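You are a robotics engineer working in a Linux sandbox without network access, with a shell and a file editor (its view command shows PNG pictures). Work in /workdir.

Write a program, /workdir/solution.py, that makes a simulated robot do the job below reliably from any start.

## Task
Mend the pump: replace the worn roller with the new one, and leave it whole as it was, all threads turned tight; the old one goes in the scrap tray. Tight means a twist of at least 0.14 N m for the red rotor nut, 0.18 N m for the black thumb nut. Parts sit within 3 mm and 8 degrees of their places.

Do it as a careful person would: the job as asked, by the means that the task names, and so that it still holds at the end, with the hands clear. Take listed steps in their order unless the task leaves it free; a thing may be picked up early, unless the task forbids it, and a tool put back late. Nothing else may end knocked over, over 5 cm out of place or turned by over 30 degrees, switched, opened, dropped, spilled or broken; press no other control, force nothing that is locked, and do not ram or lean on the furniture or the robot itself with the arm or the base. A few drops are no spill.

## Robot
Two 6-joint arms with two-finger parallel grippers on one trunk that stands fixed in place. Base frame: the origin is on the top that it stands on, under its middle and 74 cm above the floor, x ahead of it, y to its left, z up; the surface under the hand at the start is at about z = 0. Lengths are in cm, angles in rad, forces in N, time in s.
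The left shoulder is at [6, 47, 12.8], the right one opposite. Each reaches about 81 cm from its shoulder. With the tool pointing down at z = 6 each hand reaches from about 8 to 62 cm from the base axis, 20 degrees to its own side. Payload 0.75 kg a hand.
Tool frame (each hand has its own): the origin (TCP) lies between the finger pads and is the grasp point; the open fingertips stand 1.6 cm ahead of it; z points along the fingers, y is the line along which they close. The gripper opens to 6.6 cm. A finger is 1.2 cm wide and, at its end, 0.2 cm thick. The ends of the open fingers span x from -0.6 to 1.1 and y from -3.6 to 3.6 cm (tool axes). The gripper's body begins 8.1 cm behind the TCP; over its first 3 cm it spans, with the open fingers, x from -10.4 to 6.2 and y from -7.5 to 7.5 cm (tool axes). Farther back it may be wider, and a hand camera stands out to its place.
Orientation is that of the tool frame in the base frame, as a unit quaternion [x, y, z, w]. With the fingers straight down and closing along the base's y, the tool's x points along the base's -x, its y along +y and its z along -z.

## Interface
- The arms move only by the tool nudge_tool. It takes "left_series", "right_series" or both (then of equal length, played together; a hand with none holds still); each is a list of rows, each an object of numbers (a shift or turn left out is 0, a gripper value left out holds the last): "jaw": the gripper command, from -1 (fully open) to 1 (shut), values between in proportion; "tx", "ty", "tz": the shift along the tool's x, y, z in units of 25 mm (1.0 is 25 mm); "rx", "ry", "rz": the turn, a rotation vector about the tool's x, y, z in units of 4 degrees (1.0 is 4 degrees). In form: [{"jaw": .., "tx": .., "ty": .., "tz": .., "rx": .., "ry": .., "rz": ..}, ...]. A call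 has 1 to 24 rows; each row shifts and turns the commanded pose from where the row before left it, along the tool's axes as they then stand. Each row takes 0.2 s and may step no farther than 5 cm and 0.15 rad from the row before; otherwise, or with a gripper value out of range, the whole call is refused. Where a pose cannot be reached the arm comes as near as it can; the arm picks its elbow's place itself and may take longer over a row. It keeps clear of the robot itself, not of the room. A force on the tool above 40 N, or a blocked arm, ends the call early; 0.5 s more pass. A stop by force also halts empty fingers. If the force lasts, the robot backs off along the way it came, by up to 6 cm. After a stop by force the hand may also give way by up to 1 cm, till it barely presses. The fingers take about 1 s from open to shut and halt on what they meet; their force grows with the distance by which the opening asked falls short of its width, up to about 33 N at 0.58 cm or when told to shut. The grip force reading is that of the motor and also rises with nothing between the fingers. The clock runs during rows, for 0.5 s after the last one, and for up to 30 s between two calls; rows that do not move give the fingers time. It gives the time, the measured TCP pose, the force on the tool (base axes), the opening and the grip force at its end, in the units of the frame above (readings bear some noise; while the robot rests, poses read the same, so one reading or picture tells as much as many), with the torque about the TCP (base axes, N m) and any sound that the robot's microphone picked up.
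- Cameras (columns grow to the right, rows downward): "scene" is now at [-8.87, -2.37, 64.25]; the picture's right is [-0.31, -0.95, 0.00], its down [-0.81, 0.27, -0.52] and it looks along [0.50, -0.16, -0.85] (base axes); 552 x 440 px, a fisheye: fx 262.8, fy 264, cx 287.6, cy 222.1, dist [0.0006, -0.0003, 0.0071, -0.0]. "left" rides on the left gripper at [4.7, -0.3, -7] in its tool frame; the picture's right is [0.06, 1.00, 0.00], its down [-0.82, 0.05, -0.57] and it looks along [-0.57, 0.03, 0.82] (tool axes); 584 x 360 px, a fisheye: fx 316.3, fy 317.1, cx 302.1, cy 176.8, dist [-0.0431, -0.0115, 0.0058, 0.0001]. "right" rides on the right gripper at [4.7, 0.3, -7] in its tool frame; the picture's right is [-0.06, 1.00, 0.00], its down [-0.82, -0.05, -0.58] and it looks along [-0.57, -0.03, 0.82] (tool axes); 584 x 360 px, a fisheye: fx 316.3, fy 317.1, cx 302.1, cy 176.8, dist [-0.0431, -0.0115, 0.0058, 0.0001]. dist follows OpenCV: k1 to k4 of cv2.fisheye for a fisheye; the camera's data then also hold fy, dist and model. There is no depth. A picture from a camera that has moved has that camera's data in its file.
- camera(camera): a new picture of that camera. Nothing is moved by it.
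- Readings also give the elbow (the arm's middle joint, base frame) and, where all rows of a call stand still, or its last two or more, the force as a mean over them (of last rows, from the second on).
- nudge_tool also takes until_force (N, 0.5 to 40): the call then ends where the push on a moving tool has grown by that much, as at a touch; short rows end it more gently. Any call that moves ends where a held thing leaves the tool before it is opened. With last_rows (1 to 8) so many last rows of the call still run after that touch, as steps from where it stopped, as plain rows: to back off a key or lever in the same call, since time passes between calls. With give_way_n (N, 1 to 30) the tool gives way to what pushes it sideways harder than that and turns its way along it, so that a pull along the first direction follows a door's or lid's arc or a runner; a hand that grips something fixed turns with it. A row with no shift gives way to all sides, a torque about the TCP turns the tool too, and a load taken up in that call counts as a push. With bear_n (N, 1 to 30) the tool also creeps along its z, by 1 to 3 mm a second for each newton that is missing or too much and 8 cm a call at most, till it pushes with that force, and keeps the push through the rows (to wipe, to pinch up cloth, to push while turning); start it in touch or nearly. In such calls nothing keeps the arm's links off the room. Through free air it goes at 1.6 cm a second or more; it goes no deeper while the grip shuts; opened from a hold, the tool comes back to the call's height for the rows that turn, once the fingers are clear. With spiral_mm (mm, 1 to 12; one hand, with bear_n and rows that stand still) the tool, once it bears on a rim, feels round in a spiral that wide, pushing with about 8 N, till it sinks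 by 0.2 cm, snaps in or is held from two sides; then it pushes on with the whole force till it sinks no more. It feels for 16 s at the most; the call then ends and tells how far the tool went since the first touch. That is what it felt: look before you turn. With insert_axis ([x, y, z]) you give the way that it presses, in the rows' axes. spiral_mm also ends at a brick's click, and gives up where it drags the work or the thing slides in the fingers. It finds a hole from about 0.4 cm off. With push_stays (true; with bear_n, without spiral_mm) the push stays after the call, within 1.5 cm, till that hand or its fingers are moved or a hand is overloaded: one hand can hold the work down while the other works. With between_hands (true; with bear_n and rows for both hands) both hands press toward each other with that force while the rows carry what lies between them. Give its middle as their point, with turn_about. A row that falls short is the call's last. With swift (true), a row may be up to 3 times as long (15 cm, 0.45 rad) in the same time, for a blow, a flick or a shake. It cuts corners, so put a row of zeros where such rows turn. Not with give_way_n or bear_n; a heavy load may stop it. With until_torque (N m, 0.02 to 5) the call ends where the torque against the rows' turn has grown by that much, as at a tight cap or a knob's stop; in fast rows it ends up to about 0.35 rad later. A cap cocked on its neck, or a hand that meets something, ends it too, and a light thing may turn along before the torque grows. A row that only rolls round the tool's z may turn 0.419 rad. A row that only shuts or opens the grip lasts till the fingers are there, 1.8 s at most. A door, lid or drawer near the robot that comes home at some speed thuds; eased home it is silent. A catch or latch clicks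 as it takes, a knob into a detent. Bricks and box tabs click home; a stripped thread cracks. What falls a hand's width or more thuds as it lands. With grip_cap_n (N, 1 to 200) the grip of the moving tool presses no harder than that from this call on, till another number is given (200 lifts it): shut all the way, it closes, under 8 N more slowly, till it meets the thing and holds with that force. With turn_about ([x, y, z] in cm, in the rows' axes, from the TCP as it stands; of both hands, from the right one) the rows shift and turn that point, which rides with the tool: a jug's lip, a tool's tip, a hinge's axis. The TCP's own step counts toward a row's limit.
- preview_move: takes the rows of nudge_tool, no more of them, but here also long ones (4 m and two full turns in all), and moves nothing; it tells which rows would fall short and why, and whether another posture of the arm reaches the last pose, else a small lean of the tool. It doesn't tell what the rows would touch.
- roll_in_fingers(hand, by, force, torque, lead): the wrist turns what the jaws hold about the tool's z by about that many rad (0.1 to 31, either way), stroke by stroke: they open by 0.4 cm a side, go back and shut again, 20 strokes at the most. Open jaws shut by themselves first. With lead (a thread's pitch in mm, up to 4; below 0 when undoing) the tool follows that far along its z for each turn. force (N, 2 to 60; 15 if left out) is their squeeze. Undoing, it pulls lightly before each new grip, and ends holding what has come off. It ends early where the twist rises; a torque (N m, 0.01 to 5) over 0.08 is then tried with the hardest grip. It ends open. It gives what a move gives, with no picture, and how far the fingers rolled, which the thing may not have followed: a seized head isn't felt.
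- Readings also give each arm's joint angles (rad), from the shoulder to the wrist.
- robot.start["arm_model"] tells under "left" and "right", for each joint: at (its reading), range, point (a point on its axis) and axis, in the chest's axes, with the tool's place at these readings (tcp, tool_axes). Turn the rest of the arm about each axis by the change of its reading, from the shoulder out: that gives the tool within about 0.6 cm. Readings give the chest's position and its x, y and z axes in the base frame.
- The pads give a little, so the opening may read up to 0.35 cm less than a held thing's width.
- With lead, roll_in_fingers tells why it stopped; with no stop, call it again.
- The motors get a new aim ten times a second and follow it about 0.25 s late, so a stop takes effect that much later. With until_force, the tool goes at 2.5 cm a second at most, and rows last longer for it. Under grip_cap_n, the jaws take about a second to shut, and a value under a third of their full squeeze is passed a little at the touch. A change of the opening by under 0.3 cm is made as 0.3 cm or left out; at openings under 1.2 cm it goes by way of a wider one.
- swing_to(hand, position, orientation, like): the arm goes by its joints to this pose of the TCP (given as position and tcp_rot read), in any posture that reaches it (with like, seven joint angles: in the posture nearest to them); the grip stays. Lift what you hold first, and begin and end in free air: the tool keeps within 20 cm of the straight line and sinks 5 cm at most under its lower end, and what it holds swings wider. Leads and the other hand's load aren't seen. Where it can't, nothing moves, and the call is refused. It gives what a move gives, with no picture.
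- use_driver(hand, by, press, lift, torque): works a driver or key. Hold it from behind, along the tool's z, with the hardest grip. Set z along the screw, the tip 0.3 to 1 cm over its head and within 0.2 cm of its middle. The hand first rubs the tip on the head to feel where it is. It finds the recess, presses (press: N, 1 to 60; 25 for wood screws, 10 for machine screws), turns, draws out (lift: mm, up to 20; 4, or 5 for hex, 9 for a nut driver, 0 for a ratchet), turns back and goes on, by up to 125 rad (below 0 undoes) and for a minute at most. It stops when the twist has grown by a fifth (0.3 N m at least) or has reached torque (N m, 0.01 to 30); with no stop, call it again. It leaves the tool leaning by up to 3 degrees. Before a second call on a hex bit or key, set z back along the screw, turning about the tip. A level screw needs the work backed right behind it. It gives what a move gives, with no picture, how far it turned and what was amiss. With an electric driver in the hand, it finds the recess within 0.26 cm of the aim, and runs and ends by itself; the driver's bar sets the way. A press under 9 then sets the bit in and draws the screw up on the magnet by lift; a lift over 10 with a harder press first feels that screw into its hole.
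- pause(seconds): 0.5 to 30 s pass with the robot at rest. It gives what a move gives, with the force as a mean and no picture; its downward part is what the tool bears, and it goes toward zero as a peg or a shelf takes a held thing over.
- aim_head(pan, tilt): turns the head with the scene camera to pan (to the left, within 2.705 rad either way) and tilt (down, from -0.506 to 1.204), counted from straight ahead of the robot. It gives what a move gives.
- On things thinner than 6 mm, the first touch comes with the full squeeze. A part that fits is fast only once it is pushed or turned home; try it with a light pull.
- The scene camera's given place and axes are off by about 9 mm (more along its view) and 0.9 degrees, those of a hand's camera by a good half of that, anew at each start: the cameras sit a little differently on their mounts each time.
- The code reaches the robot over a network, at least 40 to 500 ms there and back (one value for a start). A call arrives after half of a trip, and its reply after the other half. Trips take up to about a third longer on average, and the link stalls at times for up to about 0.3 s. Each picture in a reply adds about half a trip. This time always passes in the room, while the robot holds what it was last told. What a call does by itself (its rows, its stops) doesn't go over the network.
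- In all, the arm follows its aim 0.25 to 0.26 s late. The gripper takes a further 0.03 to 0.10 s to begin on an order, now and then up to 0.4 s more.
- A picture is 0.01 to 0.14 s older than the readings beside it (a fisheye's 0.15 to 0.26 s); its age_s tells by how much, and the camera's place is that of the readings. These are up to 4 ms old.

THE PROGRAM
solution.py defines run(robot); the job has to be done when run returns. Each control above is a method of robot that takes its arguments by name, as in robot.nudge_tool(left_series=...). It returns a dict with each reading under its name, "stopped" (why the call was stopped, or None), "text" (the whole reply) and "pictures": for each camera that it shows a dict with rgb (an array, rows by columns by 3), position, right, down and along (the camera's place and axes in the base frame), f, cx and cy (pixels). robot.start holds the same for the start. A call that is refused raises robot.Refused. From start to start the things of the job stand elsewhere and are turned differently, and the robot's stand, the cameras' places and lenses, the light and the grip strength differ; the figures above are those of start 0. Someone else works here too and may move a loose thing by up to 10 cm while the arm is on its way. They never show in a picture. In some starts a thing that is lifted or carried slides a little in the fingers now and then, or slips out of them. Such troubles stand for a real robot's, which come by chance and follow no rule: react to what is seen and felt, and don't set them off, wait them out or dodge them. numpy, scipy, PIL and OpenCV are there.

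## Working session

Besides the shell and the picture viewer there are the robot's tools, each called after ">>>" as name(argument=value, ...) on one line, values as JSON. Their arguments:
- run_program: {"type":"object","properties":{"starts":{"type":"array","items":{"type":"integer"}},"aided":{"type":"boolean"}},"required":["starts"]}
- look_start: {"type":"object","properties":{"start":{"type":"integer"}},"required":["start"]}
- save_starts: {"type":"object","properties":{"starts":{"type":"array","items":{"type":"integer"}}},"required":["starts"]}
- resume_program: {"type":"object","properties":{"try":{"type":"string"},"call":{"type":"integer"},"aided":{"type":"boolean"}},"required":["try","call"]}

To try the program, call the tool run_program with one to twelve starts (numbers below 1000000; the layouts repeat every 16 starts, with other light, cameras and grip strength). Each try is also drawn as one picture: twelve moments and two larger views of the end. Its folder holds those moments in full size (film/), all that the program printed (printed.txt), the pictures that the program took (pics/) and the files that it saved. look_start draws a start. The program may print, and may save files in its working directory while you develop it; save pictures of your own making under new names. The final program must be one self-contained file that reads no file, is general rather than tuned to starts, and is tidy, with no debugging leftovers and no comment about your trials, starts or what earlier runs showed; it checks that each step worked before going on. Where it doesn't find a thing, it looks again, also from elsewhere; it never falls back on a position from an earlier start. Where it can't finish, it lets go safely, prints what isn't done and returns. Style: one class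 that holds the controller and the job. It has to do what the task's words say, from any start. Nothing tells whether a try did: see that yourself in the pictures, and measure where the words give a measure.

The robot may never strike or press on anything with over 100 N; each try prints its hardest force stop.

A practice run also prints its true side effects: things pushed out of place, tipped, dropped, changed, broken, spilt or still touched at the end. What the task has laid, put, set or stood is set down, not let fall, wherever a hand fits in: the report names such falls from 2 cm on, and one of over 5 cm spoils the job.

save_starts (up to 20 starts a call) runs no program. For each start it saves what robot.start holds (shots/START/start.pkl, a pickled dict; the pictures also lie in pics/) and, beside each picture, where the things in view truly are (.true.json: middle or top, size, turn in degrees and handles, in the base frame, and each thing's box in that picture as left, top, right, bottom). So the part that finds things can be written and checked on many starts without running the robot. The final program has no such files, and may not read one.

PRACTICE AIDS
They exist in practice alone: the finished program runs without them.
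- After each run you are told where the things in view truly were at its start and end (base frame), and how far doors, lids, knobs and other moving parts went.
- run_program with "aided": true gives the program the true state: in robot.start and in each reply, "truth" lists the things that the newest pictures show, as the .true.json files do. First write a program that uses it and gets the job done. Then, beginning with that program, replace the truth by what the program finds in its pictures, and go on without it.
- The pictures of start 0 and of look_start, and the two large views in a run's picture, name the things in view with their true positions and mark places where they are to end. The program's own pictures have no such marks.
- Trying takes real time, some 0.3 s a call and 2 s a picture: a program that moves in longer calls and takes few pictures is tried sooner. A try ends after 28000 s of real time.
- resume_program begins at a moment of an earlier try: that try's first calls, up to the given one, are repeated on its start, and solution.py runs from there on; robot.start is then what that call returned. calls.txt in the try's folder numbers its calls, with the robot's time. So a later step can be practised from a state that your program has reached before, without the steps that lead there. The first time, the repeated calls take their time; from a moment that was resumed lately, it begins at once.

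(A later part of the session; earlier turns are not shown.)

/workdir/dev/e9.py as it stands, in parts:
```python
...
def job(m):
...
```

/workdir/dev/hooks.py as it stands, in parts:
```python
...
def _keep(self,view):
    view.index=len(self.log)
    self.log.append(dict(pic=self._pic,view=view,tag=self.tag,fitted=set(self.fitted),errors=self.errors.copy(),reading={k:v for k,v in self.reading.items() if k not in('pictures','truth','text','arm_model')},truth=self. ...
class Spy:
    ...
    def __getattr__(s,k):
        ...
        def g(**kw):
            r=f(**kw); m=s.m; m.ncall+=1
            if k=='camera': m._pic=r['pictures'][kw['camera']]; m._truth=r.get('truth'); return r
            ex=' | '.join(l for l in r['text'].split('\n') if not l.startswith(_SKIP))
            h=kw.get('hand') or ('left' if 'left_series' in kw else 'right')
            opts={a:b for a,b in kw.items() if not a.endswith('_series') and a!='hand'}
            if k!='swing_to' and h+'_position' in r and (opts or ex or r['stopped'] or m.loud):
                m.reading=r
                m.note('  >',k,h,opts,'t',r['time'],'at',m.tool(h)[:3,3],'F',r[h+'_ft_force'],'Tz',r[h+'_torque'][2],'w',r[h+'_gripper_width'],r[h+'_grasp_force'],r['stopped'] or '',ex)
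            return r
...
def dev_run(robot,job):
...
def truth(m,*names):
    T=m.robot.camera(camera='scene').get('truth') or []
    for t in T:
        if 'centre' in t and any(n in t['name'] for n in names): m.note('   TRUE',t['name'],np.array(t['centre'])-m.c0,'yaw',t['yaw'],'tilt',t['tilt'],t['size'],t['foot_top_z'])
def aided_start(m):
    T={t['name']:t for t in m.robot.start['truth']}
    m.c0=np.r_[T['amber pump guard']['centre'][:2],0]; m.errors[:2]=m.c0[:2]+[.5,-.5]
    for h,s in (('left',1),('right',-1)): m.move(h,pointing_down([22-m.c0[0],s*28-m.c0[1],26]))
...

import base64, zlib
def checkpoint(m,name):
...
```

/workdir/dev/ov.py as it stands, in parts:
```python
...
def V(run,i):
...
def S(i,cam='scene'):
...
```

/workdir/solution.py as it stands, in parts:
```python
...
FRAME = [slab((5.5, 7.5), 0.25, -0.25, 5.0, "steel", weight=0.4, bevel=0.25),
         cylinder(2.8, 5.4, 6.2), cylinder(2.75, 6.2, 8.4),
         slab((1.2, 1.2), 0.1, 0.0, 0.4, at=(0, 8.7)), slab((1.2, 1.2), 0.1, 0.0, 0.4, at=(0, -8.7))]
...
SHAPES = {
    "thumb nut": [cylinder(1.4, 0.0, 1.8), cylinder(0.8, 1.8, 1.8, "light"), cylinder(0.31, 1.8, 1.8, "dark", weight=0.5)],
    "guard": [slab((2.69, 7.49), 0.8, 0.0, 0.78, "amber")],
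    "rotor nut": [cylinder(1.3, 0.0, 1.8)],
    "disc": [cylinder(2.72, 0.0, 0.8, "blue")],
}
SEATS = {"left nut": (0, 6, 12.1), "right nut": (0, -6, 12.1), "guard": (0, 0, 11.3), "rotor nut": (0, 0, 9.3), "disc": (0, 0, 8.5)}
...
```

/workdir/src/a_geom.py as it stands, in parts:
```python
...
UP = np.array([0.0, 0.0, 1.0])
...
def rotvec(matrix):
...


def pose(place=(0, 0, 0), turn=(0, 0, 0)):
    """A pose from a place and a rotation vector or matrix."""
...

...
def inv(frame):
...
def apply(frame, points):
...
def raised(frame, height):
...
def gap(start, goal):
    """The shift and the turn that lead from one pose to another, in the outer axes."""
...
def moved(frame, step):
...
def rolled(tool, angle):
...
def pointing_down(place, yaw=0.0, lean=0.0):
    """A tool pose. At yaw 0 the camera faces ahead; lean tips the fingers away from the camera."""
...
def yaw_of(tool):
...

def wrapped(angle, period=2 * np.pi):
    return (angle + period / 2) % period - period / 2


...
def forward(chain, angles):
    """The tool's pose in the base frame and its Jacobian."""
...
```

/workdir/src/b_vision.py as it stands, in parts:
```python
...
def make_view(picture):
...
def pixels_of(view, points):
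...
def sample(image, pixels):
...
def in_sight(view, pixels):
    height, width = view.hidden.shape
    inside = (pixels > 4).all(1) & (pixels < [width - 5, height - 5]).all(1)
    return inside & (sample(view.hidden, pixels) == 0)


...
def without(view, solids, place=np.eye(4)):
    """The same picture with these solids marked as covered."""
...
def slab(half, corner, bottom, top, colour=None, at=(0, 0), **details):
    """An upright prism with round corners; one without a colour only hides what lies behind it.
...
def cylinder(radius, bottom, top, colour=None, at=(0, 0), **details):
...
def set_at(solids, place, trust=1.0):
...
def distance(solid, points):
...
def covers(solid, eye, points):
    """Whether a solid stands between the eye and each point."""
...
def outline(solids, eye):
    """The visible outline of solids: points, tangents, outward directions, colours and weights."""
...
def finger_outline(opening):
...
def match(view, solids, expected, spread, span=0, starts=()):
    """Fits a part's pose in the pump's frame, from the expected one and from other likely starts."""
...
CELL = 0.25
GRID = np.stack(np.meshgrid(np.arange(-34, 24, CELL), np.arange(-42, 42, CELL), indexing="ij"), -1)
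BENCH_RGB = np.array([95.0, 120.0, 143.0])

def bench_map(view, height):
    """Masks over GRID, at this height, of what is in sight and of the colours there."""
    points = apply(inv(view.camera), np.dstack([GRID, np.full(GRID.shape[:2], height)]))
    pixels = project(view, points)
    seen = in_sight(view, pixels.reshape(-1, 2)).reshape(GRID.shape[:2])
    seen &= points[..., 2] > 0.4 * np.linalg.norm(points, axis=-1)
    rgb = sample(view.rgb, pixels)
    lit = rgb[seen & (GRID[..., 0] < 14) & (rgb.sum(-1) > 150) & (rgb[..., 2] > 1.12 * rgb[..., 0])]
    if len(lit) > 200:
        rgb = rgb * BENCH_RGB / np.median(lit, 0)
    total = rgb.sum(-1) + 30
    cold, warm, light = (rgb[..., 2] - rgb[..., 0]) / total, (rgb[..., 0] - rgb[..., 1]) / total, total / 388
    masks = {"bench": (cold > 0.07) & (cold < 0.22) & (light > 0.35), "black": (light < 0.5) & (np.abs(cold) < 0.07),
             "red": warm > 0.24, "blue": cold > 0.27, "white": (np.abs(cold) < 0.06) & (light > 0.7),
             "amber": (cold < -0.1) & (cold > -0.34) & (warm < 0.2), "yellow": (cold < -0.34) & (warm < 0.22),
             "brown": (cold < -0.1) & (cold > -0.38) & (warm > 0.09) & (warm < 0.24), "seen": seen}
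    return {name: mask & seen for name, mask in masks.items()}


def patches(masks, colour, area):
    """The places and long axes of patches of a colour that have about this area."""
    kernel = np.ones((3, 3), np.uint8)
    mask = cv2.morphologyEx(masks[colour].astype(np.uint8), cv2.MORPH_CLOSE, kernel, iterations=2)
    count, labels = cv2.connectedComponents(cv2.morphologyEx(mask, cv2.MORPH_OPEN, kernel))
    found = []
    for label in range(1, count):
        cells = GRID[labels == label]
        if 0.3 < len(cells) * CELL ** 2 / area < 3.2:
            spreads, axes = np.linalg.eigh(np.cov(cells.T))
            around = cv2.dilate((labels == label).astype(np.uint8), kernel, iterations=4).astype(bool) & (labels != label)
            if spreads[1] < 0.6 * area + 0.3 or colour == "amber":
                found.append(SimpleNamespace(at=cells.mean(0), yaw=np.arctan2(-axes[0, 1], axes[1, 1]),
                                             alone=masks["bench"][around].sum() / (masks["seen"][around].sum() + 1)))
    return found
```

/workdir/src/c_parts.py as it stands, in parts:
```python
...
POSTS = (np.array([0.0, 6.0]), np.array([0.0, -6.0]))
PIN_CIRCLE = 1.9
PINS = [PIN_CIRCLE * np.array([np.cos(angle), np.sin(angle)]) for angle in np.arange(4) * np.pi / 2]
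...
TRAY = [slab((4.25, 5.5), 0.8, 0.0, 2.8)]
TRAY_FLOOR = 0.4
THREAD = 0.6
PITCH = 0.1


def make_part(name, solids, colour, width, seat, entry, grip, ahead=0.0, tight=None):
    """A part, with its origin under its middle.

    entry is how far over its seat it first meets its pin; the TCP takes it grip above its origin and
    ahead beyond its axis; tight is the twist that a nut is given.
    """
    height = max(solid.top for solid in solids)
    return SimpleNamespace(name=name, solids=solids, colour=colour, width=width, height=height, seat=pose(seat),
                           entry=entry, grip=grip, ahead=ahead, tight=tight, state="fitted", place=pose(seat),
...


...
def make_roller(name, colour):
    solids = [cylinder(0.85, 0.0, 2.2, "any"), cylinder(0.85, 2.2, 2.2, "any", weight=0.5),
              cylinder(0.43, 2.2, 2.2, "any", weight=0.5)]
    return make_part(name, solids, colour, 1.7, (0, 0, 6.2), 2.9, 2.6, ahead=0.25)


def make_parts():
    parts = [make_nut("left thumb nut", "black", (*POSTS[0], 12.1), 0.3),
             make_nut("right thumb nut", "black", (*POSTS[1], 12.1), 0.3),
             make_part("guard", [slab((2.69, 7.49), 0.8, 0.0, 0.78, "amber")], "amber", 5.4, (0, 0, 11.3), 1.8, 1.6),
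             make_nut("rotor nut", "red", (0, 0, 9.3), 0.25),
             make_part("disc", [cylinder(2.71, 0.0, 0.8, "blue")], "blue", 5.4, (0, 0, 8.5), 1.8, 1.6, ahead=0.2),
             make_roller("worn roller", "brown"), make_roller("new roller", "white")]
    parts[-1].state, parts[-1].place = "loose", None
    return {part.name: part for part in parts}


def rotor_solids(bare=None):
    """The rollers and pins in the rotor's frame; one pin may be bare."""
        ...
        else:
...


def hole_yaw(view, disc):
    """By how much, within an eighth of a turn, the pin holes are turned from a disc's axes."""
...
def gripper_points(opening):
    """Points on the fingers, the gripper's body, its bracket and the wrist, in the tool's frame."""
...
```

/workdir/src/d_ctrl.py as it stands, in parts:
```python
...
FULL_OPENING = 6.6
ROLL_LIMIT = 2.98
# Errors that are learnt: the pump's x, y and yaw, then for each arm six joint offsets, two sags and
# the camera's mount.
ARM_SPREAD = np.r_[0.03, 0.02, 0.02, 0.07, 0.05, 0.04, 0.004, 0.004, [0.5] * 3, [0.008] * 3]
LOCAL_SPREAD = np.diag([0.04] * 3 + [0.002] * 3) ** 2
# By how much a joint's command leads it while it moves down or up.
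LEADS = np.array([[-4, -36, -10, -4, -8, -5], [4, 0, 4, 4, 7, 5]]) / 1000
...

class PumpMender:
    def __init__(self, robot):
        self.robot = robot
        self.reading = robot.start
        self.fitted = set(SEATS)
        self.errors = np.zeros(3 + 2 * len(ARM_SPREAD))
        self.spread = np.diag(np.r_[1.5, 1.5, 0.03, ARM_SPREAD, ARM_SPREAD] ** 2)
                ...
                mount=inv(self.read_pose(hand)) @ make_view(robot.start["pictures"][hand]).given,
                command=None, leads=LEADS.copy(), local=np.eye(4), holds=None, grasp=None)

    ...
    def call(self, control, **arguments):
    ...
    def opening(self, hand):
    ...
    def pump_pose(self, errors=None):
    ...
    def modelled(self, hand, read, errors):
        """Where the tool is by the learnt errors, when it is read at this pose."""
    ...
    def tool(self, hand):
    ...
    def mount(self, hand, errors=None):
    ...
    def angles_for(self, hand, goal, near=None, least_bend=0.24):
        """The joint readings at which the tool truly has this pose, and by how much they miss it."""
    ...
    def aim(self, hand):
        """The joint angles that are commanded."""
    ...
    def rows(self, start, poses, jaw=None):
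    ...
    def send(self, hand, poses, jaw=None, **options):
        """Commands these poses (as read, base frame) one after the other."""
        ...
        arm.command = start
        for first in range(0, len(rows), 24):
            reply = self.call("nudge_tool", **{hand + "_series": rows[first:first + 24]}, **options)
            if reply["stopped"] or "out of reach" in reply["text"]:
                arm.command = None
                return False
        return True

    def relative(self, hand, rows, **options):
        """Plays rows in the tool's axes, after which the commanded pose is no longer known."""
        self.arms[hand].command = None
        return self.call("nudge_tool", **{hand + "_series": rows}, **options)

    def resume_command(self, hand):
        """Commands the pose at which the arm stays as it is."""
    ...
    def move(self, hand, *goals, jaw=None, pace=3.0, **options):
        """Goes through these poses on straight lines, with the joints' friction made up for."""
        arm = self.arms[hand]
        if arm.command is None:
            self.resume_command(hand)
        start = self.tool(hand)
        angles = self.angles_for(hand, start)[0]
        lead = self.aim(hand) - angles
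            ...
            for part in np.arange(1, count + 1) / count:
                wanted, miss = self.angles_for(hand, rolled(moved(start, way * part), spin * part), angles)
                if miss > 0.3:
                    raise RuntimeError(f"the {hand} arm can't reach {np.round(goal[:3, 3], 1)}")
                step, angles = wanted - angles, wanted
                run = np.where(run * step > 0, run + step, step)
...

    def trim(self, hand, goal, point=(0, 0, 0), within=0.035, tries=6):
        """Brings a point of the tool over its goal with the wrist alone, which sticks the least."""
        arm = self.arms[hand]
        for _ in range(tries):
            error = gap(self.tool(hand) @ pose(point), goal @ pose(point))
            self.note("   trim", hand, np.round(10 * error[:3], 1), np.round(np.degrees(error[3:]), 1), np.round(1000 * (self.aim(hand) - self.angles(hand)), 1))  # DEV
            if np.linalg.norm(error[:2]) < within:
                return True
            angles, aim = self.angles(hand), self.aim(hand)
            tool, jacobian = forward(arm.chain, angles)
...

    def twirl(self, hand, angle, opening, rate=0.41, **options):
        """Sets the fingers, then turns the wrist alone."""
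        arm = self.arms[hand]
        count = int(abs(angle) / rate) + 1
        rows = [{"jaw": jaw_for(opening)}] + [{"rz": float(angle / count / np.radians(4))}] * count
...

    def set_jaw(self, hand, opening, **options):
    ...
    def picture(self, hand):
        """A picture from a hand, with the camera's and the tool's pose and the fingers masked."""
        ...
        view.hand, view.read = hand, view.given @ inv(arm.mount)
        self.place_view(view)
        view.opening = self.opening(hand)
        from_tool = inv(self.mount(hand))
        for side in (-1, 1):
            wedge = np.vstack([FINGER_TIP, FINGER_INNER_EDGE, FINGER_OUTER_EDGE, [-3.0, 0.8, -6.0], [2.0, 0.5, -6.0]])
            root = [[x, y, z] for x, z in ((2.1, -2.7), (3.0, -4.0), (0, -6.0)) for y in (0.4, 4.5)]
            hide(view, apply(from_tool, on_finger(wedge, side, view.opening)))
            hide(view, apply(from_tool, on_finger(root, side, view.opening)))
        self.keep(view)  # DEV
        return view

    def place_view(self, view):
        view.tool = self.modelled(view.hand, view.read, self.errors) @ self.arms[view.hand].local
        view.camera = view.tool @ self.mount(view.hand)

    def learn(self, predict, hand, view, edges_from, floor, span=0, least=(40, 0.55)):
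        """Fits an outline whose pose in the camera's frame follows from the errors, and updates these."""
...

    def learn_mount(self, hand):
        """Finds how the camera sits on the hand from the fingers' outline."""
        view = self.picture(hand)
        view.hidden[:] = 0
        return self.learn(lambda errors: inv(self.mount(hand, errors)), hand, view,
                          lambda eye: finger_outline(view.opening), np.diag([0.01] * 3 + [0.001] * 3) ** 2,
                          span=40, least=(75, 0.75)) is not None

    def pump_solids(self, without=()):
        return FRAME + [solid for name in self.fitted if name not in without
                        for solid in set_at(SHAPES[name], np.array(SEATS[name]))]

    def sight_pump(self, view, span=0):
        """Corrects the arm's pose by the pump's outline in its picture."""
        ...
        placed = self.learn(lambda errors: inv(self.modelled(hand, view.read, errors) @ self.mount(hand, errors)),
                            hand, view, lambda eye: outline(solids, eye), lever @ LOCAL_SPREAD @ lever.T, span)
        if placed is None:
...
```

View /workdir/view/a.png

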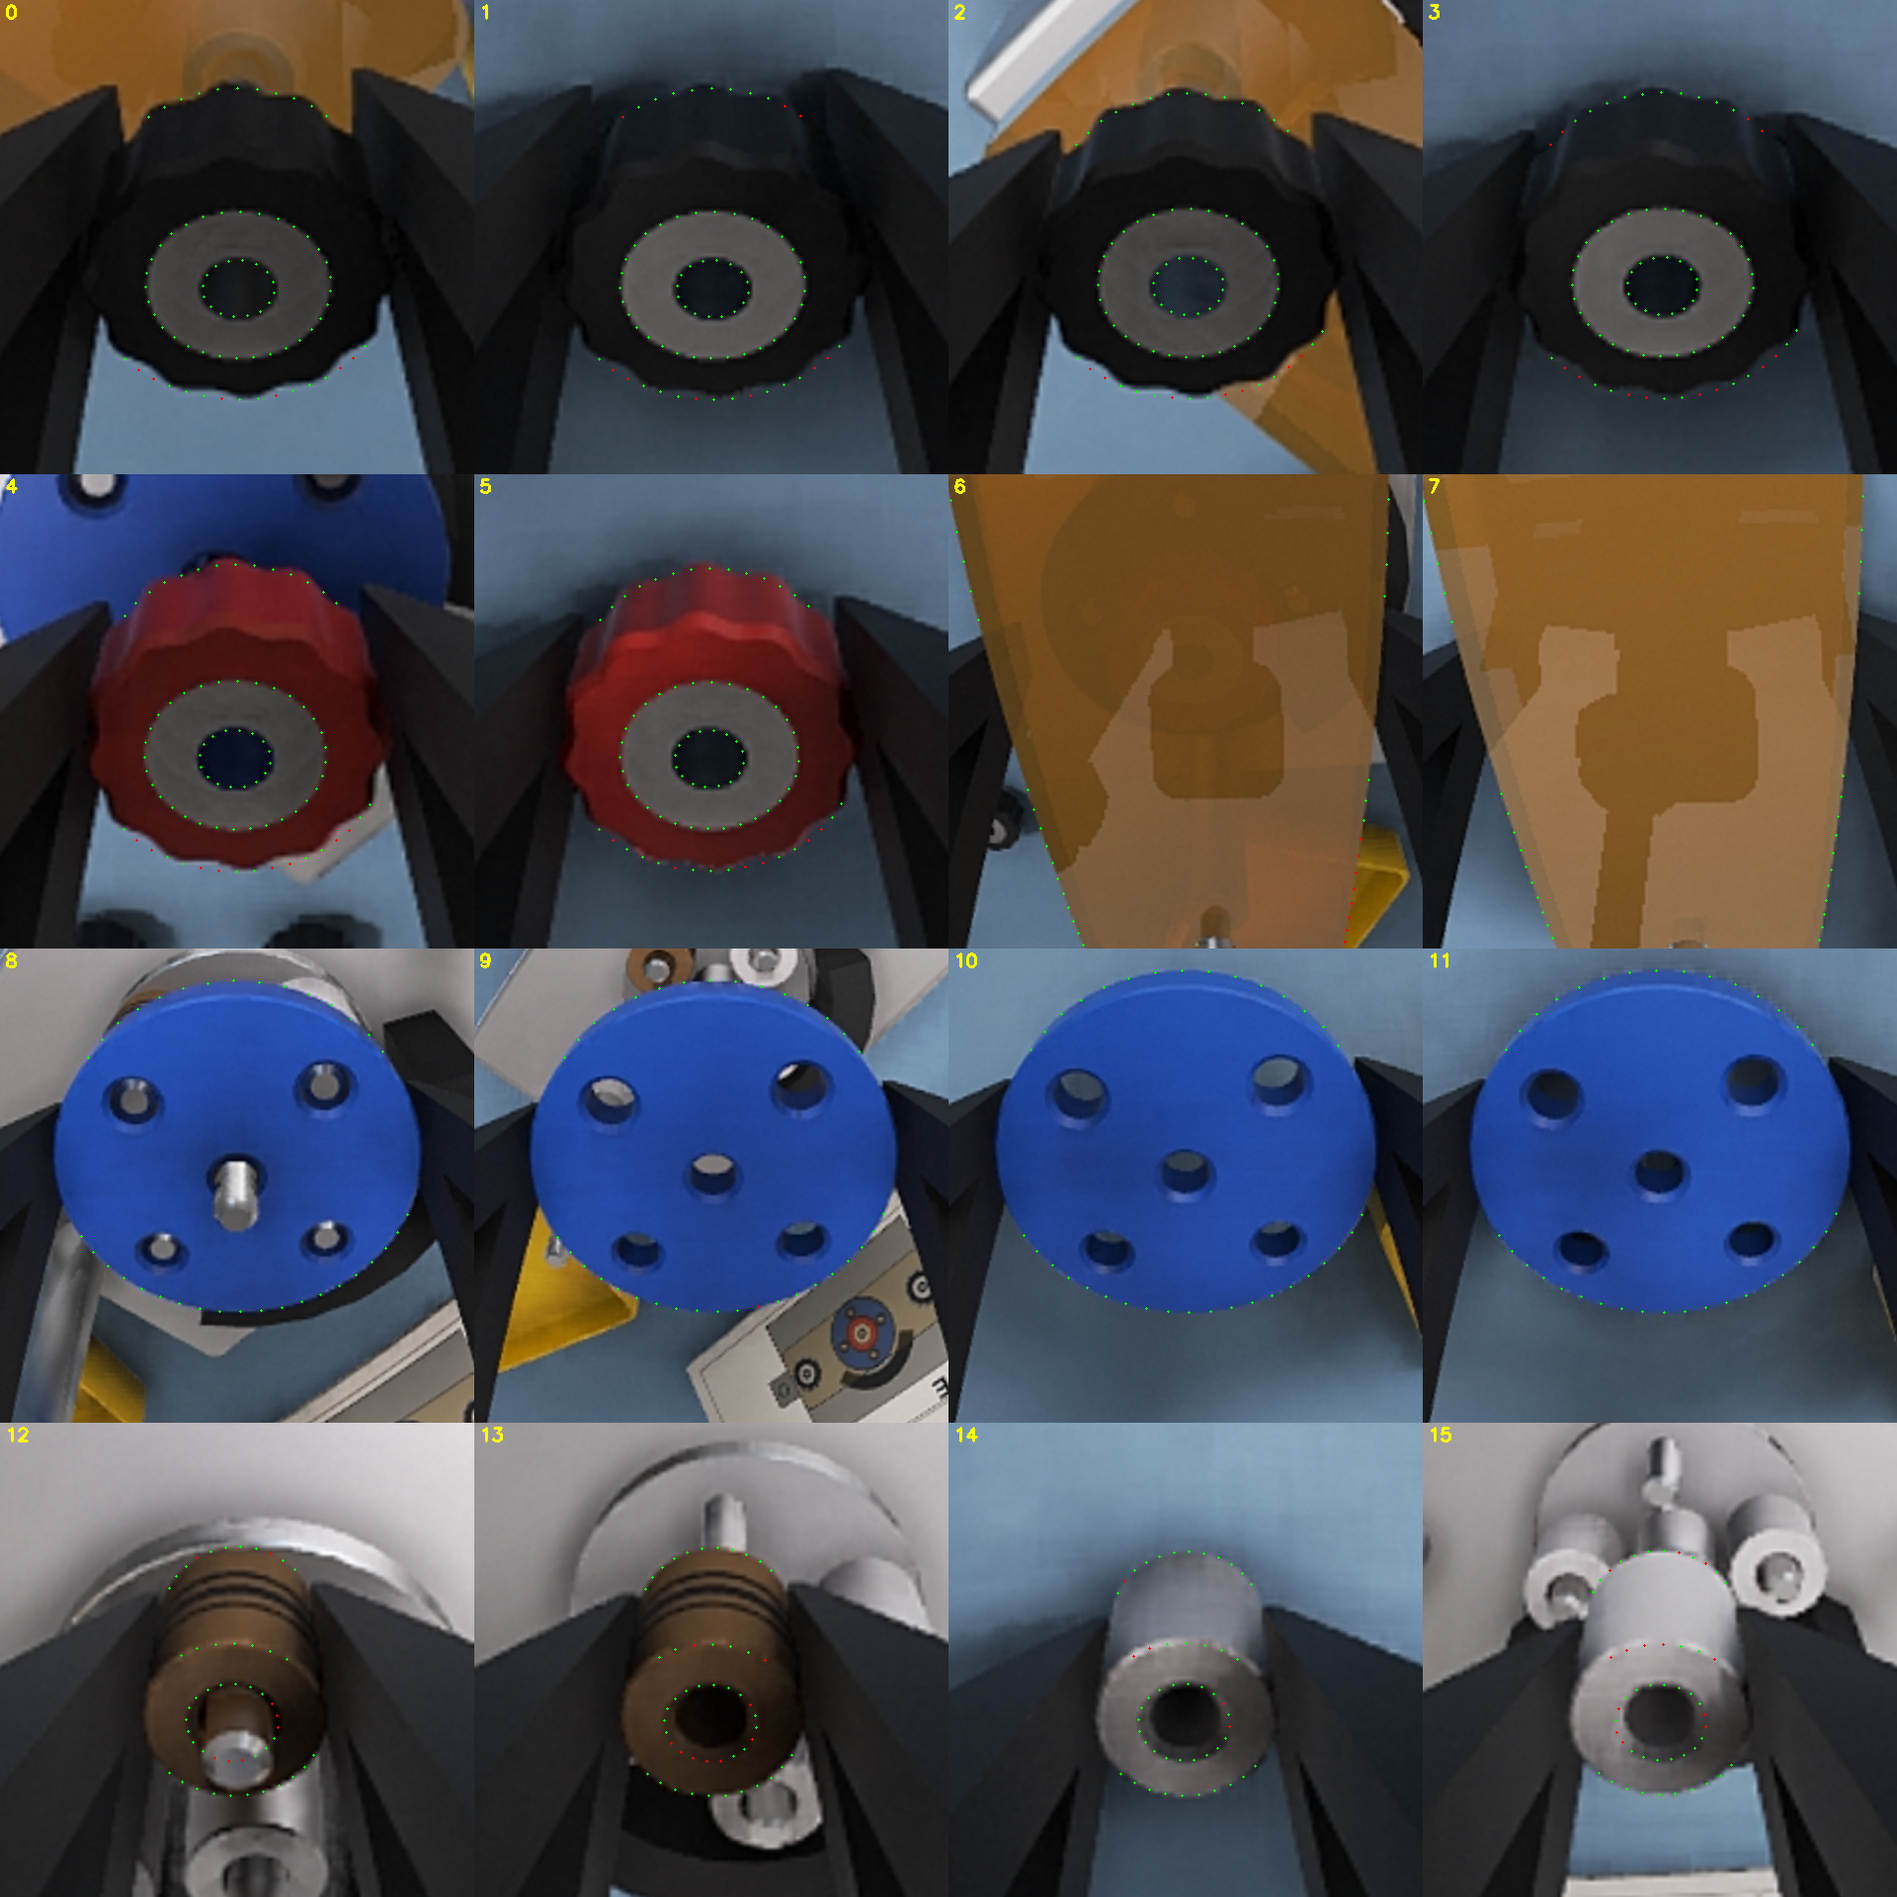

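```bash
cd /workdir/dev; cat > t11.py <<'E'
from ov import *
P=make_parts()
SP=np.diag([.3,.3,.5,.01,.01,.001])**2
def roller(r,rt,rh,zh,top): return [cylinder(r,0.03,top,"any"),cylinder(rt,2.2,2.2,"any",weight=.5),cylinder(rh,zh,zh,"dark")]
for par in ((.85,.85,.43,2.2,2.2),(.85,.8,.35,2.1,2.12),(.85,.82,.36,2.12,2.14),(.85,.8,.33,2.1,2.12),(.85,.8,.34,2.12,2.14)):
    out=[]
    for i,p,g in ((10,(-1.9,0,6.2),0),(11,(-1.9,0,6.2),0),(19,(-21.1,-.2,0),0),(20,(-21.1,-.2,0),0),(21,(-21.1,-.2,0),0),(22,(-21.1,-.2,0),0),(25,(-1.9,0,6.2),0)):
        v=V('010',i); f=match(v,roller(*par),pose(p),SP,span=10); out.append(f'{np.round(10*(f.place[:3,3]-p),1)} {f.share:.2f}')
    print(par,*out)
# rotor yaw
def rotor_yaw(v,bare,guess=0):
    solids=rotor_solids(bare); best=None
    fits=[match(v,solids,pose(turn=UP*a),np.diag([.03,.03,.03,.001,.001,.05])**2) for a in guess+np.radians(np.arange(-40,41,8))]
    fits.sort(key=lambda f:-f.count)
    return [(round(np.degrees(rotvec(f.place[:3,:3])[2]),1),f.count,round(f.share,2)) for f in fits[:4]]
for i,b in ((4,None),(5,None),(6,None),(7,None),(8,None),(9,None),(10,None),(18,2),(24,2),(25,None)):
    v=V('010',i)
    if i==24: v=without(v,P['new roller'].solids,v.tool@inv(pointing_down([.25,0,2.5])))
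    print(i,rotor_yaw(v,b))
# bench patches
for run,i in (('007',47),('007',49),('007',50),('007',51),('008',22),('010',4),('010',19),('010',26)):
    v=without(V(run,i),FRAME); out=[]
    for n in ('left thumb nut','rotor nut','guard','disc','new roller','worn roller','tray'):
        col,area,h=('yellow',90,2) if n=='tray' else (P[n].colour,P[n].area,.7*P[n].height)
        out+= [f'{col} {p.at.round(1)} {p.alone:.1f}'+(f' {np.degrees(p.yaw):.0f}' if n=='guard' else '') for p in patches(bench_map(v,h),col,area)]
    print(run,i,' | '.join(out))
E
python3 t11.py
```

```text
(0.85, 0.85, 0.43, 2.2, 2.2) [ 0.5  0.1 -1.5] 0.90 [ 0.5  0.2 -1.5] 0.84 [-0.1  1.6  0.4] 0.79 [-0.5  1.4  0.1] 0.88 [-0.8  1.5  0.1] 0.84 [-1.   0.   0.6] 0.83 [ 1.2  0.3 -0.8] 0.85
(0.85, 0.8, 0.35, 2.1, 2.12) [-0.3  0.2  0.9] 0.82 [-0.2  0.2  0.4] 0.77 [-0.4  1.6  2. ] 0.97 [-0.8  1.4  1.4] 0.90 [-1.3  1.6  1.5] 0.84 [-1.2  0.   1.1] 0.95 [0.8 0.3 1.1] 0.70
(0.85, 0.82, 0.36, 2.12, 2.14) [-0.3  0.2  0.6] 0.87 [-0.   0.2 -0.1] 0.87 [-0.4  1.6  1.9] 0.98 [-0.7  1.4  1.2] 0.96 [-1.2  1.6  1.1] 0.83 [-1.  -0.   0.6] 0.82 [0.8 0.3 0.9] 0.78
(0.85, 0.8, 0.33, 2.1, 2.12) [-0.2  0.2  0.8] 0.76 [-0.2  0.2  0.5] 0.76 [-0.5  1.6  2.3] 0.98 [-0.8  1.4  1.6] 0.91 [-1.3  1.6  1.5] 0.86 [-1.2  0.   1.3] 0.93 [0.8 0.3 1. ] 0.67
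(0.85, 0.8, 0.34, 2.12, 2.14) [-0.3  0.2  0.9] 0.82 [-0.1  0.2  0.2] 0.77 [-0.4  1.6  1.9] 0.97 [-0.7  1.4  1.2] 0.92 [-1.3  1.6  1.4] 0.83 [-1.1 -0.   0.8] 0.93 [0.8 0.3 0.7] 0.69
4 [(np.float64(-1.7), 185, np.float64(0.86)), (np.float64(-1.9), 184, np.float64(0.86)), (np.float64(-2.1), 183, np.float64(0.86)), (np.float64(-15.6), 131, np.float64(0.61))]
5 [(np.float64(-2.1), 201, np.float64(0.91)), (np.float64(-2.0), 200, np.float64(0.91)), (np.float64(-15.6), 115, np.float64(0.53)), (np.float64(-21.3), 107, np.float64(0.48))]
6 [(np.float64(-1.8), 202, np.float64(0.89)), (np.float64(-1.9), 201, np.float64(0.89)), (np.float64(4.4), 111, np.float64(0.5)), (np.float64(-15.4), 103, np.float64(0.46))]
7 [(np.float64(-1.9), 198, np.float64(0.89)), (np.float64(-1.8), 197, np.float64(0.89)), (np.float64(-15.8), 112, np.float64(0.5)), (np.float64(-39.3), 107, np.float64(0.47))]
8 [(np.float64(-2.0), 183, np.float64(0.83)), (np.float64(-2.1), 181, np.float64(0.82)), (np.float64(-16.0), 96, np.float64(0.44)), (np.float64(11.5), 87, np.float64(0.39))]
9 [(np.float64(-1.9), 195, np.float64(0.85)), (np.float64(-1.9), 194, np.float64(0.84)), (np.float64(-15.5), 112, np.float64(0.49)), (np.float64(11.9), 104, np.float64(0.46))]
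10 [(np.float64(-1.8), 142, np.float64(0.97)), (np.float64(-1.9), 141, np.float64(0.96)), (np.float64(4.8), 79, np.float64(0.54)), (np.float64(-23.3), 74, np.float64(0.47))]
18 [(np.float64(3.5), 132, np.float64(0.87)), (np.float64(3.6), 131, np.float64(0.87)), (np.float64(14.3), 85, np.float64(0.55)), (np.float64(19.3), 73, np.float64(0.45))]
24 [(np.float64(3.3), 101, np.float64(0.82)), (np.float64(2.2), 99, np.float64(0.8)), (np.float64(-6.1), 56, np.float64(0.41)), (np.float64(15.2), 53, np.float64(0.42))]
25 [(np.float64(0.1), 169, np.float64(0.86)), (np.float64(3.3), 139, np.float64(0.71)), (np.float64(-2.3), 134, np.float64(0.67)), (np.float64(15.2), 104, np.float64(0.5))]Traceback (most recent call last):
  File "/workdir/dev/t11.py", line 25, in <module>
    out+= [f'{col} {p.at.round(1)} {p.alone:.1f}'+(f' {np.degrees(p.yaw):.0f}' if n=='guard' else '') for p in patches(bench_map(v,h),col,area)]
                                                                                                                       ~~~~~~~~~^^^^^
  File "/workdir/src/b_vision.py", line 321, in bench_map
    seen = in_sight(view, pixels.reshape(-1, 2)).reshape(GRID.shape[:2])
           ~~~~~~~~^^^^^^^^^^^^^^^^^^^^^^^^^^^^^
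  File "/workdir/src/b_vision.py", line 50, in in_sight
    return inside & (sample(view.hidden, pixels) == 0)
                     ~~~~~~^^^^^^^^^^^^^^^^^^^^^
  File "/workdir/src/b_vision.py", line 43, in sample
    values = cv2.remap(image, grid[..., 0], grid[..., 1], cv2.INTER_LINEAR, borderMode=cv2.BORDER_REPLICATE)
cv2.error: OpenCV(4.12.0) /io/opencv/modules/imgproc/src/imgwarp.cpp:1713: error: (-215:Assertion failed) dst.cols < SHRT_MAX && dst.rows < SHRT_MAX && src.cols < SHRT_MAX && src.rows < SHRT_MAX in function 'remap'
```

```bash
cd /workdir; python3 - <<'E'
p='src/b_vision.py'; s=open(p).read()
s=s.replace("(pixels > 4).all(1) & (pixels < [width - 5, height - 5]).all(1)","(pixels > 4).all(-1) & (pixels < [width - 5, height - 5]).all(-1)")
s=s.replace('''    seen = in_sight(view, pixels.reshape(-1, 2)).reshape(GRID.shape[:2])
    seen &= points[..., 2] > 0.4 * np.linalg.norm(points, axis=-1)
''','''    seen = in_sight(view, pixels) & (points[..., 2] > 0.4 * np.linalg.norm(points, axis=-1))
''')
open(p,'w').write(s)
p='src/c_parts.py'; s=open(p).read()
s=s.replace('''[cylinder(0.85, 0.0, 2.2, "any"), cylinder(0.85, 2.2, 2.2, "any", weight=0.5),
              cylinder(0.43, 2.2, 2.2, "any", weight=0.5)]''','''[cylinder(0.85, 0.03, 2.14, "any"), cylinder(0.82, 2.2, 2.2, "any", weight=0.5),
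              cylinder(0.36, 2.12, 2.12, "dark")]''')
open(p,'w').write(s)
E
cd dev; sed -i '/^for par in/,/^# bench patches/d' t11.py; cat >> t11.py <<'E'
for i in range(16):
    v=S(i); c=np.r_[v.T['amber pump guard']['centre'][:2],0]; v.camera=pose(-c)@v.given
    m=bench_map(v,12.0); out=['guard@12 '+' '.join(str(p.at.round(1)) for p in patches(m,'amber',81))]
    v=without(v,FRAME+[s for n,p in P.items() if p.state=='fitted' for s in set_at(p.solids,p.seat[:3,3])])
    for n,t in (('new roller','roller'),('tray','scrap tray')):
        col,area,h=('yellow',90,2) if n=='tray' else (P[n].colour,P[n].area,.7*P[n].height)
        out+= [f'{col} '+' '.join(f'{p.at.round(1)} {p.alone:.1f}' for p in patches(bench_map(v,h),col,area) if p.alone>.3)+' true '+(str(np.array(v.T[t]['centre'][:2])-c[:2]) if t in v.T else '-')]
    print(i,' | '.join(out))
E
python3 t11.py
```

```text
007 47 black [-17.8 -30.2] 0.7 | black [ -9.7 -12.5] 0.9 | black [20.  -5.3] 0.0 | black [ 20.1 -14. ] 0.0 | amber [21.  -9.9] 0.2 4 | white [ -9.8 -12.6] 0.5 | white [ 23.5 -10.4] 0.2 | brown [ -1.8 -18.3] 0.1 | brown [ -1.5 -16.6] 0.2 | brown [19.6 -9.4] 0.5 | brown [23.4 14.5] 0.3 | yellow [ -0.6 -19.9] 0.5
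007 49 black [-27.8   2.4] 0.6 | black [-14.1  -7.4] 0.9 | black [-1.2 34.6] 0.0 | black [18.  -7.8] 0.1 | black [18.5 -3.5] 0.0 | black [21.8 -7.8] 0.1 | white [-21.4   0. ] 0.8 | white [-14.   -7.5] 0.5 | white [-9.9 -0.3] 0.6 | brown [18.3 -7.9] 0.6
007 50 black [-33.8   2.9] 0.2 | black [-30.7   6.8] 0.0 | black [-28.2  14.8] 0.7 | black [ -9.9 -12.7] 0.9 | amber [-12.7   4. ] 0.8 -0 | white [-21.1  -0.2] 0.9 | white [-10.  -12.8] 0.5 | yellow [  3.1 -19.5] 0.5
007 51 black [21.9 21.3] 0.0 | amber [-12.7   6.2] 0.6 -2 | white [-33.5  13.3] 0.5 | white [-21.9  -0. ] 0.9 | brown [ -2.  -21.1] 0.0 | yellow [ -0.3 -18.9] 0.6
008 22 black [-13.9  -8.1] 0.9 | black [ -9.8 -12.5] 0.9 | black [ 19.6 -15.2] 0.0 | red [-15.9 -15.3] 0.6 | red [ 19.7 -10.7] 0.5 | blue [10.  -6.5] 0.9 | white [-16.8 -16.4] 0.6 | white [-14.   -8.2] 0.5 | white [ -9.9 -12.8] 0.5 | white [ 19.2 -14.9] 0.0 | white [23.1 -9.8] 0.2 | brown [-16.5 -16.2] 0.6 | brown [  6.1 -15.1] 0.3 | brown [ 19.3 -10.5] 0.5
010 4 black [-16.9 -28.3] 0.7 | black [ -9.7 -12.5] 0.9 | black [ 20.6 -14.1] 0.0 | blue [ -8.6 -22.9] 0.9 | white [ -9.8 -12.6] 0.6 | brown [-10.  12.] 0.6 | brown [ -0.9 -15.7] 0.2 | brown [20.1 -9.6] 0.6 | yellow [ -1.  -20.1] 0.4
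010 19 red [-17.3 -15.1] 0.7 | white [-25.   10.1] 0.7 | white [-24.8   8.9] 0.7 | white [-21.1   0. ] 1.0
010 26 blue [ -8.6 -23.2] 1.0 | white [19.9 -5.1] 0.2 | brown [  1.  -19.4] 0.0 | brown [  1.6 -14.5] 0.0 | brown [  5.9 -16.6] 0.0 | yellow [  1.9 -17.9] 0.5
0 guard@12 [-0.7 -0.2] | white [-24.9  -2.9] 0.5 true [ 8.8 -8.6] | yellow  true [  0.5 -19.6]
1 guard@12 [-0.4 -0.8] | white [-24.8   6.1] 0.5 [-21.1  -1.1] 0.9 [ 5.9 39.2] 0.7 true [-21.1  -0.2] | yellow  true [  2.1 -18.9]
2 guard@12 [-2.1  1.3] | white [-27.   -1.9] 0.5 true [8.8 3. ] | yellow  true [ -9.8 -16.8]
3 guard@12 [-1.5  0.2] | white [-29.7   2.4] 0.5 [-25.5  -2. ] 0.5 [-9.7  3.9] 0.9 true [-8.9  3.4] | yellow  true [ -6.3 -18.1]
4 guard@12 [ 0.1 -0.6] | white [-32.8   1. ] 0.6 [-29.1  -3. ] 0.5 [-15.9  -4.7] 1.0 true [-16.5  -4.2] | yellow  true [-10.5 -16.1]
5 guard@12 [-0.1  0.1] | white [-33.   1.] 0.5 [-29.9  -3.4] 0.5 [-14.5 -10.5] 1.0 [  5.5 -22.9] 0.5 true [-14.5 -10.4] | yellow  true [ -2.5 -21.2]
6 guard@12 [-0.4  0.2] | white [-33.2  11.5] 0.5 [-30.2   7.3] 0.5 [  1.1 -14.6] 0.9 [ 6.1 40.6] 0.7 true [  1.2 -14.9] | yellow  true [  5.9 -27.6]
7 guard@12 [0.2 0.3] | white [-29.1  -3.5] 0.8 [  8.2 -10.6] 0.8 true [  7.3 -11.1] | yellow  true [ -5.2 -33. ]
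8 guard@12 [ 0.7 -0.9] | white [-23.6   1.4] 0.5 [ -7.9 -25.3] 1.0 true [ -9. -24.] | yellow  true [  3.9 -22.8]
9 guard@12 [0.4 0.2] | white [-32.7   6.8] 0.6 [-29.1   2.4] 0.5 [  6.2 -11.6] 0.7 [  8.8 -23.8] 0.5 true [  4.9 -11.8] | yellow  true [  0.3 -24.4]
10 guard@12 [-1.  -0.2] | white [-26.   2.] 0.5 [-0.  13.6] 1.0 true [ 0.8 13.6] | yellow  true [ -4.1 -28.6]
11 guard@12 [-0.5 -0.8] | white [-33.4   0.8] 0.5 [-30.2  -3.3] 0.5 [ 4.3 14.9] 0.9 true [ 4.6 15.6] | yellow  true [-13.5 -16.4]
12 guard@12 [0.9 0.3] | white [-27.6   6.9] 0.5 [-23.8   2.8] 0.5 [  0.4 -14.3] 0.9 true [ -0.7 -14.5] | yellow  true [ -6.6 -24.8]
13 guard@12 [-1.4  0.4] | white [-33.2   1.5] 0.6 [-30.2  -2.7] 0.5 true [ 9.8 -0.9] | yellow  true [-16.4 -10.2]
14 guard@12 [1.5 1.9] | white [-32.4   8.4] 0.5 [-28.5   4.1] 0.5 [ 2.1 10.7] 0.9 [12.4  9.9] 0.4 true [10.4  4.3] | yellow  true [  4.4 -17.8]
15 guard@12 [ 0.8 -1.2] | white [-32.6   0. ] 0.5 [-28.9  -4.5] 0.5 [ -4.  -18.4] 0.8 true [ -5.6 -16.8] | yellow  true [  4.5 -15.8]
```

```bash
cd /workdir; python3 - <<'E'
p='src/b_vision.py'; s=open(p).read()
s=s.replace('''             "brown": (cold < -0.1) & (cold > -0.38) & (warm > 0.09) & (warm < 0.24), "seen": seen}
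    return''','''             "brown": (cold < -0.1) & (cold > -0.38) & (warm > 0.09) & (warm < 0.24), "seen": seen}
    nuts = ~grown(~grown(masks["black"] | masks["red"], 4), 4)
    masks["white"] &= ~grown(nuts, 1)
    masks["brown"] &= ~grown(masks["red"], 3)
    return''')
s=s.replace('''def bench_map(''','''def grown(mask, cells):
    return cv2.dilate(mask.astype(np.uint8), np.ones((3, 3), np.uint8), iterations=cells) > 0


def bench_map(''')
a=s.index('def patches(')
s=s[:a]+'''def patches(masks, colour, area):
    """The poses of patches of a colour that have about this area, with y along their length."""
    mask = grown(~grown(~grown(masks[colour], 2), 3), 1)
    count, labels = cv2.connectedComponents(mask.astype(np.uint8))
    found = []
    for label in range(1, count):
        patch = labels == label
        if not 0.3 < patch.sum() * CELL ** 2 / area < 3.2:
            continue
        spreads, axes = np.linalg.eigh(np.cov(GRID[patch].T))
        around = grown(patch, 6) & ~grown(patch, 3)
        if spreads[1] < 0.4 * area + 0.5 and masks["bench"][around].sum() >= 0.3 * masks["seen"][around].sum():
            found.append(pose([*GRID[patch].mean(0), 0], UP * np.arctan2(-axes[0, 1], axes[1, 1])))
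    return found


def leaflet_foot(masks):
    """The pose of the leaflet's foot, with x toward its back, and half its length."""
    pale = masks["seen"] & ~masks["bench"] & ~masks["yellow"]
    behind = np.ones(GRID.shape[:2], bool)
    for cells in range(3, 24):
        behind &= np.roll(pale, -cells, 0)
    points = GRID[masks["bench"] & behind & np.roll(masks["white"], -4, 0) & (GRID[..., 0] > 5) & (GRID[..., 0] < 18)]
    if len(points) < 20:
        return None
    lines = [(slope, x) for slope in np.linspace(-0.3, 0.3, 31) for x in np.arange(5, 20, 0.25)]
    near = [np.abs(points[:, 0] - x - slope * points[:, 1]) < 0.5 for slope, x in lines]
    points = points[max(near, key=np.sum)]
    slope, x = np.polyfit(points[:, 1], points[:, 0], 1)
    return pose([x, 0, 0], -UP * np.arctan(slope))
'''
s=s.replace('''"""The pose of the leaflet's foot, with x toward its back, and half its length."""''','''"""The pose of the leaflet's foot behind the pump, with x toward its back."""''')
s=s.replace("np.arange(-34, 24, CELL)","np.arange(-34, 26, CELL)").replace("(GRID[..., 0] < 18)]","(GRID[..., 0] < 20)]")
open(p,'w').write(s)

p='src/c_parts.py'; s=open(p).read()
a=s.index('def make_part('); b=s.index('def rotor_solids')
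s=s[:a]+'''def make_part(name, solids, colour, width, seat, **details):
    """A part, with its origin under its middle.

    It first meets its pin entry above its seat. The TCP takes it grip above its origin and ahead
    beyond its axis. It looks the same when turned by period (0 if round), and is then gripped at one
    of yaws. A nut is given the twist tight.
    """
    return SimpleNamespace(**{"ahead": 0.0, "period": 0.0, "yaws": ANY_YAW, "tight": None, **details},
                           name=name, solids=solids, colour=colour, width=width, seat=pose(seat), place=pose(seat),
                           height=max(solid.top for solid in solids), area=3.3 * np.prod(solids[0].half), state="fitted")


def make_nut(name, colour, seat, tight):
    head, insert = ("red", "not red") if colour == "red" else ("dark", "light")
    solids = [cylinder(1.33, 0.6, 1.8, head, weight=0.12), cylinder(0.8, 0.0, 0.6),
              cylinder(0.8, 1.8, 1.8, insert), cylinder(0.31, 1.8, 1.8, "dark", weight=0.5)]
    return make_part(name, solids, colour, 2.7, seat, entry=1.0, grip=2.25, tight=tight)


def make_roller(name, colour):
    solids = [cylinder(0.85, 0.03, 2.14, "any"), cylinder(0.82, 2.2, 2.2, "any", weight=0.5),
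              cylinder(0.36, 2.12, 2.12, "dark")]
    return make_part(name, solids, colour, 1.7, (0, 0, 6.2), entry=2.9, grip=2.5, ahead=0.25)


def make_parts():
    parts = [make_nut("left thumb nut", "black", (*POSTS[0], 12.1), 0.3),
             make_nut("right thumb nut", "black", (*POSTS[1], 12.1), 0.3),
             make_part("guard", [slab((2.69, 7.49), 0.8, 0.0, 0.78, "amber")], "amber", 5.4, (0, 0, 11.3),
                       entry=1.8, grip=1.6, ahead=0.2, period=np.pi, yaws=np.radians([-90, 90])),
             make_nut("rotor nut", "red", (0, 0, 9.3), 0.25),
             make_part("disc", [cylinder(2.71, 0.0, 0.8, "blue")], "blue", 5.4, (0, 0, 8.5),
                       entry=1.8, grip=1.75, ahead=0.2, period=np.pi / 2, yaws=np.radians([-135, -45, 45, 135])),
             make_roller("worn roller", "brown"), make_roller("new roller", "white")]
    parts[-1].state, parts[-1].place = "loose", None
    return {part.name: part for part in parts}


def grasp_at(part, place, yaw, lean=0.0):
    """The tool's pose to take an upright part, with the yaw counted from the part's."""
    tip = pointing_down(place[:3, 3] + UP * (part.grip - 1.6), heading(place) + yaw, lean)
    return tip @ pose([-part.ahead, 0, -1.6])


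'''+s[b:]
s=s.replace("PITCH = 0.1\n","PITCH = 0.1\nANY_YAW = np.radians(np.arange(-180, 180, 15))\n")
open(p,'w').write(s)

p='src/a_geom.py'; s=open(p).read()
s=s.replace('''def wrapped(''','''def heading(frame):
    return np.arctan2(frame[1, 0] - frame[0, 1], frame[0, 0] + frame[1, 1])


def tilt(frame):
    return np.arccos(np.clip(frame[2, 2], -1, 1))


def apart(first, second):
    return np.linalg.norm(first[:2, 3] - second[:2, 3])


def scatter(*sizes):
    """The covariance of a twist with these standard deviations."""
    return np.diag(sizes) ** 2


def wrapped(''')
open(p,'w').write(s)

p='src/d_ctrl.py'; s=open(p).read()
s=s.replace('''        self.fitted = set(SEATS)
''','''        self.parts = make_parts()
        self.scene_fix = pose([-30, 0, 0])
        self.leaflet = pose([7, 0, 0])
        self.tray = None
        self.rotor = np.eye(4)
        self.worn_pin = None
''').replace("local=np.eye(4), holds=None, grasp=None)","local=np.eye(4), holds=None, grasp=None, resting=False)")
s=s.replace('''                wanted, miss = self.angles_for(hand, rolled(moved(start, way * part), spin * part), angles)
                if miss > 0.3:
                    raise RuntimeError(f"the {hand} arm can't reach {np.round(goal[:3, 3], 1)}")
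''','''                wanted = self.angles_for(hand, rolled(moved(start, way * part), spin * part), angles)[0]
''')
s=s.replace('''        if arm.command is None:
            self.resume_command(hand)
        start = self.tool(hand)
''','''        if arm.command is None:
            self.resume_command(hand)
        start, arm.resting = self.tool(hand), False
''')
s=s.replace('''        for first in range(0, len(rows), 24):
            reply = self.call("nudge_tool", **{hand + "_series": rows[first:first + 24]}, **options)
            if reply["stopped"] or "out of reach" in reply["text"]:
                arm.command = None
                return False
        return True
''','''        for first in range(0, len(rows), 24):
            reply = self.call("nudge_tool", **{hand + "_series": rows[first:first + 24]}, **options)
            if reply["stopped"] or "out of reach" in reply["text"]:
                arm.command = None
                break
        if arm.holds and self.opening(hand) < 0.7 * self.parts[arm.holds].width:
            self.lose(hand)
        if reply["stopped"]:
            raise RuntimeError(f"the {hand} arm was stopped: {reply['stopped']}")
        return arm.command is not None
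''')
s=s.replace('''    def twirl(self, hand, angle, opening, rate=0.41, **options):
        """Sets the fingers, then turns the wrist alone."""
        arm = self.arms[hand]
''','''    def ease(self, hand):
        """Takes the load off an arm that presses on something."""
        arm = self.arms[hand]
        if arm.command is None:
            self.resume_command(hand)
        else:
            self.send(hand, [forward(arm.chain, self.angles(hand) + arm.leads.mean(0))[0]])

    def twirl(self, hand, roll, opening, rate=0.41, **options):
        """Sets the fingers, then turns the wrist alone to this angle (clockwise from above)."""
        arm = self.arms[hand]
        if arm.command is None:
            self.resume_command(hand)
        angle = roll - self.aim(hand)[5] * arm.chain.sense
''')
s=s.replace('''            if np.linalg.norm(error[:2]) < within:
                return True
''','''            if np.linalg.norm(error[:2]) < within * (1 + 0.25 * attempt):
                return True
            if arm.command is None or np.linalg.norm(error[:2]) > 0.4:
                self.move(hand, goal)
                continue
''').replace('''within=0.035, tries=6):''','''within=0.05, tries=5):''').replace('''        for _ in range(tries):
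            error = gap(self.tool(hand) @ pose(point)''','''        for attempt in range(tries):
            error = gap(self.tool(hand) @ pose(point)''')
s=s.replace('''    def pump_solids(self, without=()):
        return FRAME + [solid for name in self.fitted if name not in without
                        for solid in set_at(SHAPES[name], np.array(SEATS[name]))]
''','''    def pump_solids(self):
        """The pump as it now is; the parts on it have some play, and count for less."""
        return FRAME + [solid for part in self.parts.values() if part.state == "fitted" and "roller" not in part.name
                        for solid in set_at(part.solids, part.place[:3, 3], 0.6)]

    def past_load(self, view):
        """The picture with what its hand holds masked."""
        arm = self.arms[view.hand]
        return without(view, self.parts[arm.holds].solids, view.tool @ arm.grasp) if arm.holds else view
''')
s=s.replace("hand, view, lambda eye: outline(solids, eye), lever","hand, self.past_load(view), lambda eye: outline(solids, eye), lever")
s=s.replace("LOCAL_SPREAD = np.diag([0.04] * 3 + [0.002] * 3) ** 2\n",'''LOCAL_SPREAD = scatter(0.04, 0.04, 0.04, 0.002, 0.002, 0.002)
''')
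s=s.replace("ROLL_LIMIT = 2.98\n",'''ROLL_LIMIT = 2.95
TRAVEL_HEIGHT = 17.5
HEAD_AIMS = ((0.0, 1.0), (-0.5, 1.1), (0.5, 1.1))
LEANS = np.radians([0, 15, -15, 28, -28])
TRIES = 5
''')
s=s.replace("class PumpMender:\n",'''class PumpMender:
    """Drives the arms and does the job. A step that goes wrong raises a RuntimeError and is tried anew."""

''')
s+='''
    def sight_rotor(self, view, bare=None, search=False):
        """Measures how the rotor is turned."""
        starts = [rolled(self.rotor, angle) for angle in np.radians(np.arange(-45, 45, 6) if search else [-10, -5, 5, 10])]
        found = match(self.past_load(view), rotor_solids(bare), self.rotor, scatter(0.03, 0.03, 0.03, 0.001, 0.001, 0.1),
                      starts=starts)
        self.note("   rotor", round(np.degrees(heading(found.place)), 1), found.count, round(found.share, 2), view=view, fit=found)  # DEV
        if found.count < 40 or found.share < 0.62:
            return False
        self.rotor = pose(turn=UP * heading(found.place))
        return True

    def sight_part(self, view, part, guess, spread, span=8, starts=()):
        """The part's pose if it is seen near the guess."""
        found = match(view, part.solids, guess, spread, span, starts)
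        self.note("   part", part.name, np.round(found.place[:3, 3], 2), "tilt", round(np.degrees(tilt(found.place)), 1), found.count, round(found.share, 2), view=view, fit=found)  # DEV
        if found.count < 20 or found.share < 0.66:
            return None
        return rolled(found.place, hole_yaw(view, found.place)) if part.name == "disc" else found.place

    def check_load(self, view):
        """Measures how the held part sits in the fingers, and gives its pose."""
        arm = self.arms[view.hand]
        part, spread = self.parts[arm.holds], scatter(0.3, 0.3, 0.3, 0.1, 0.1, 0.03)
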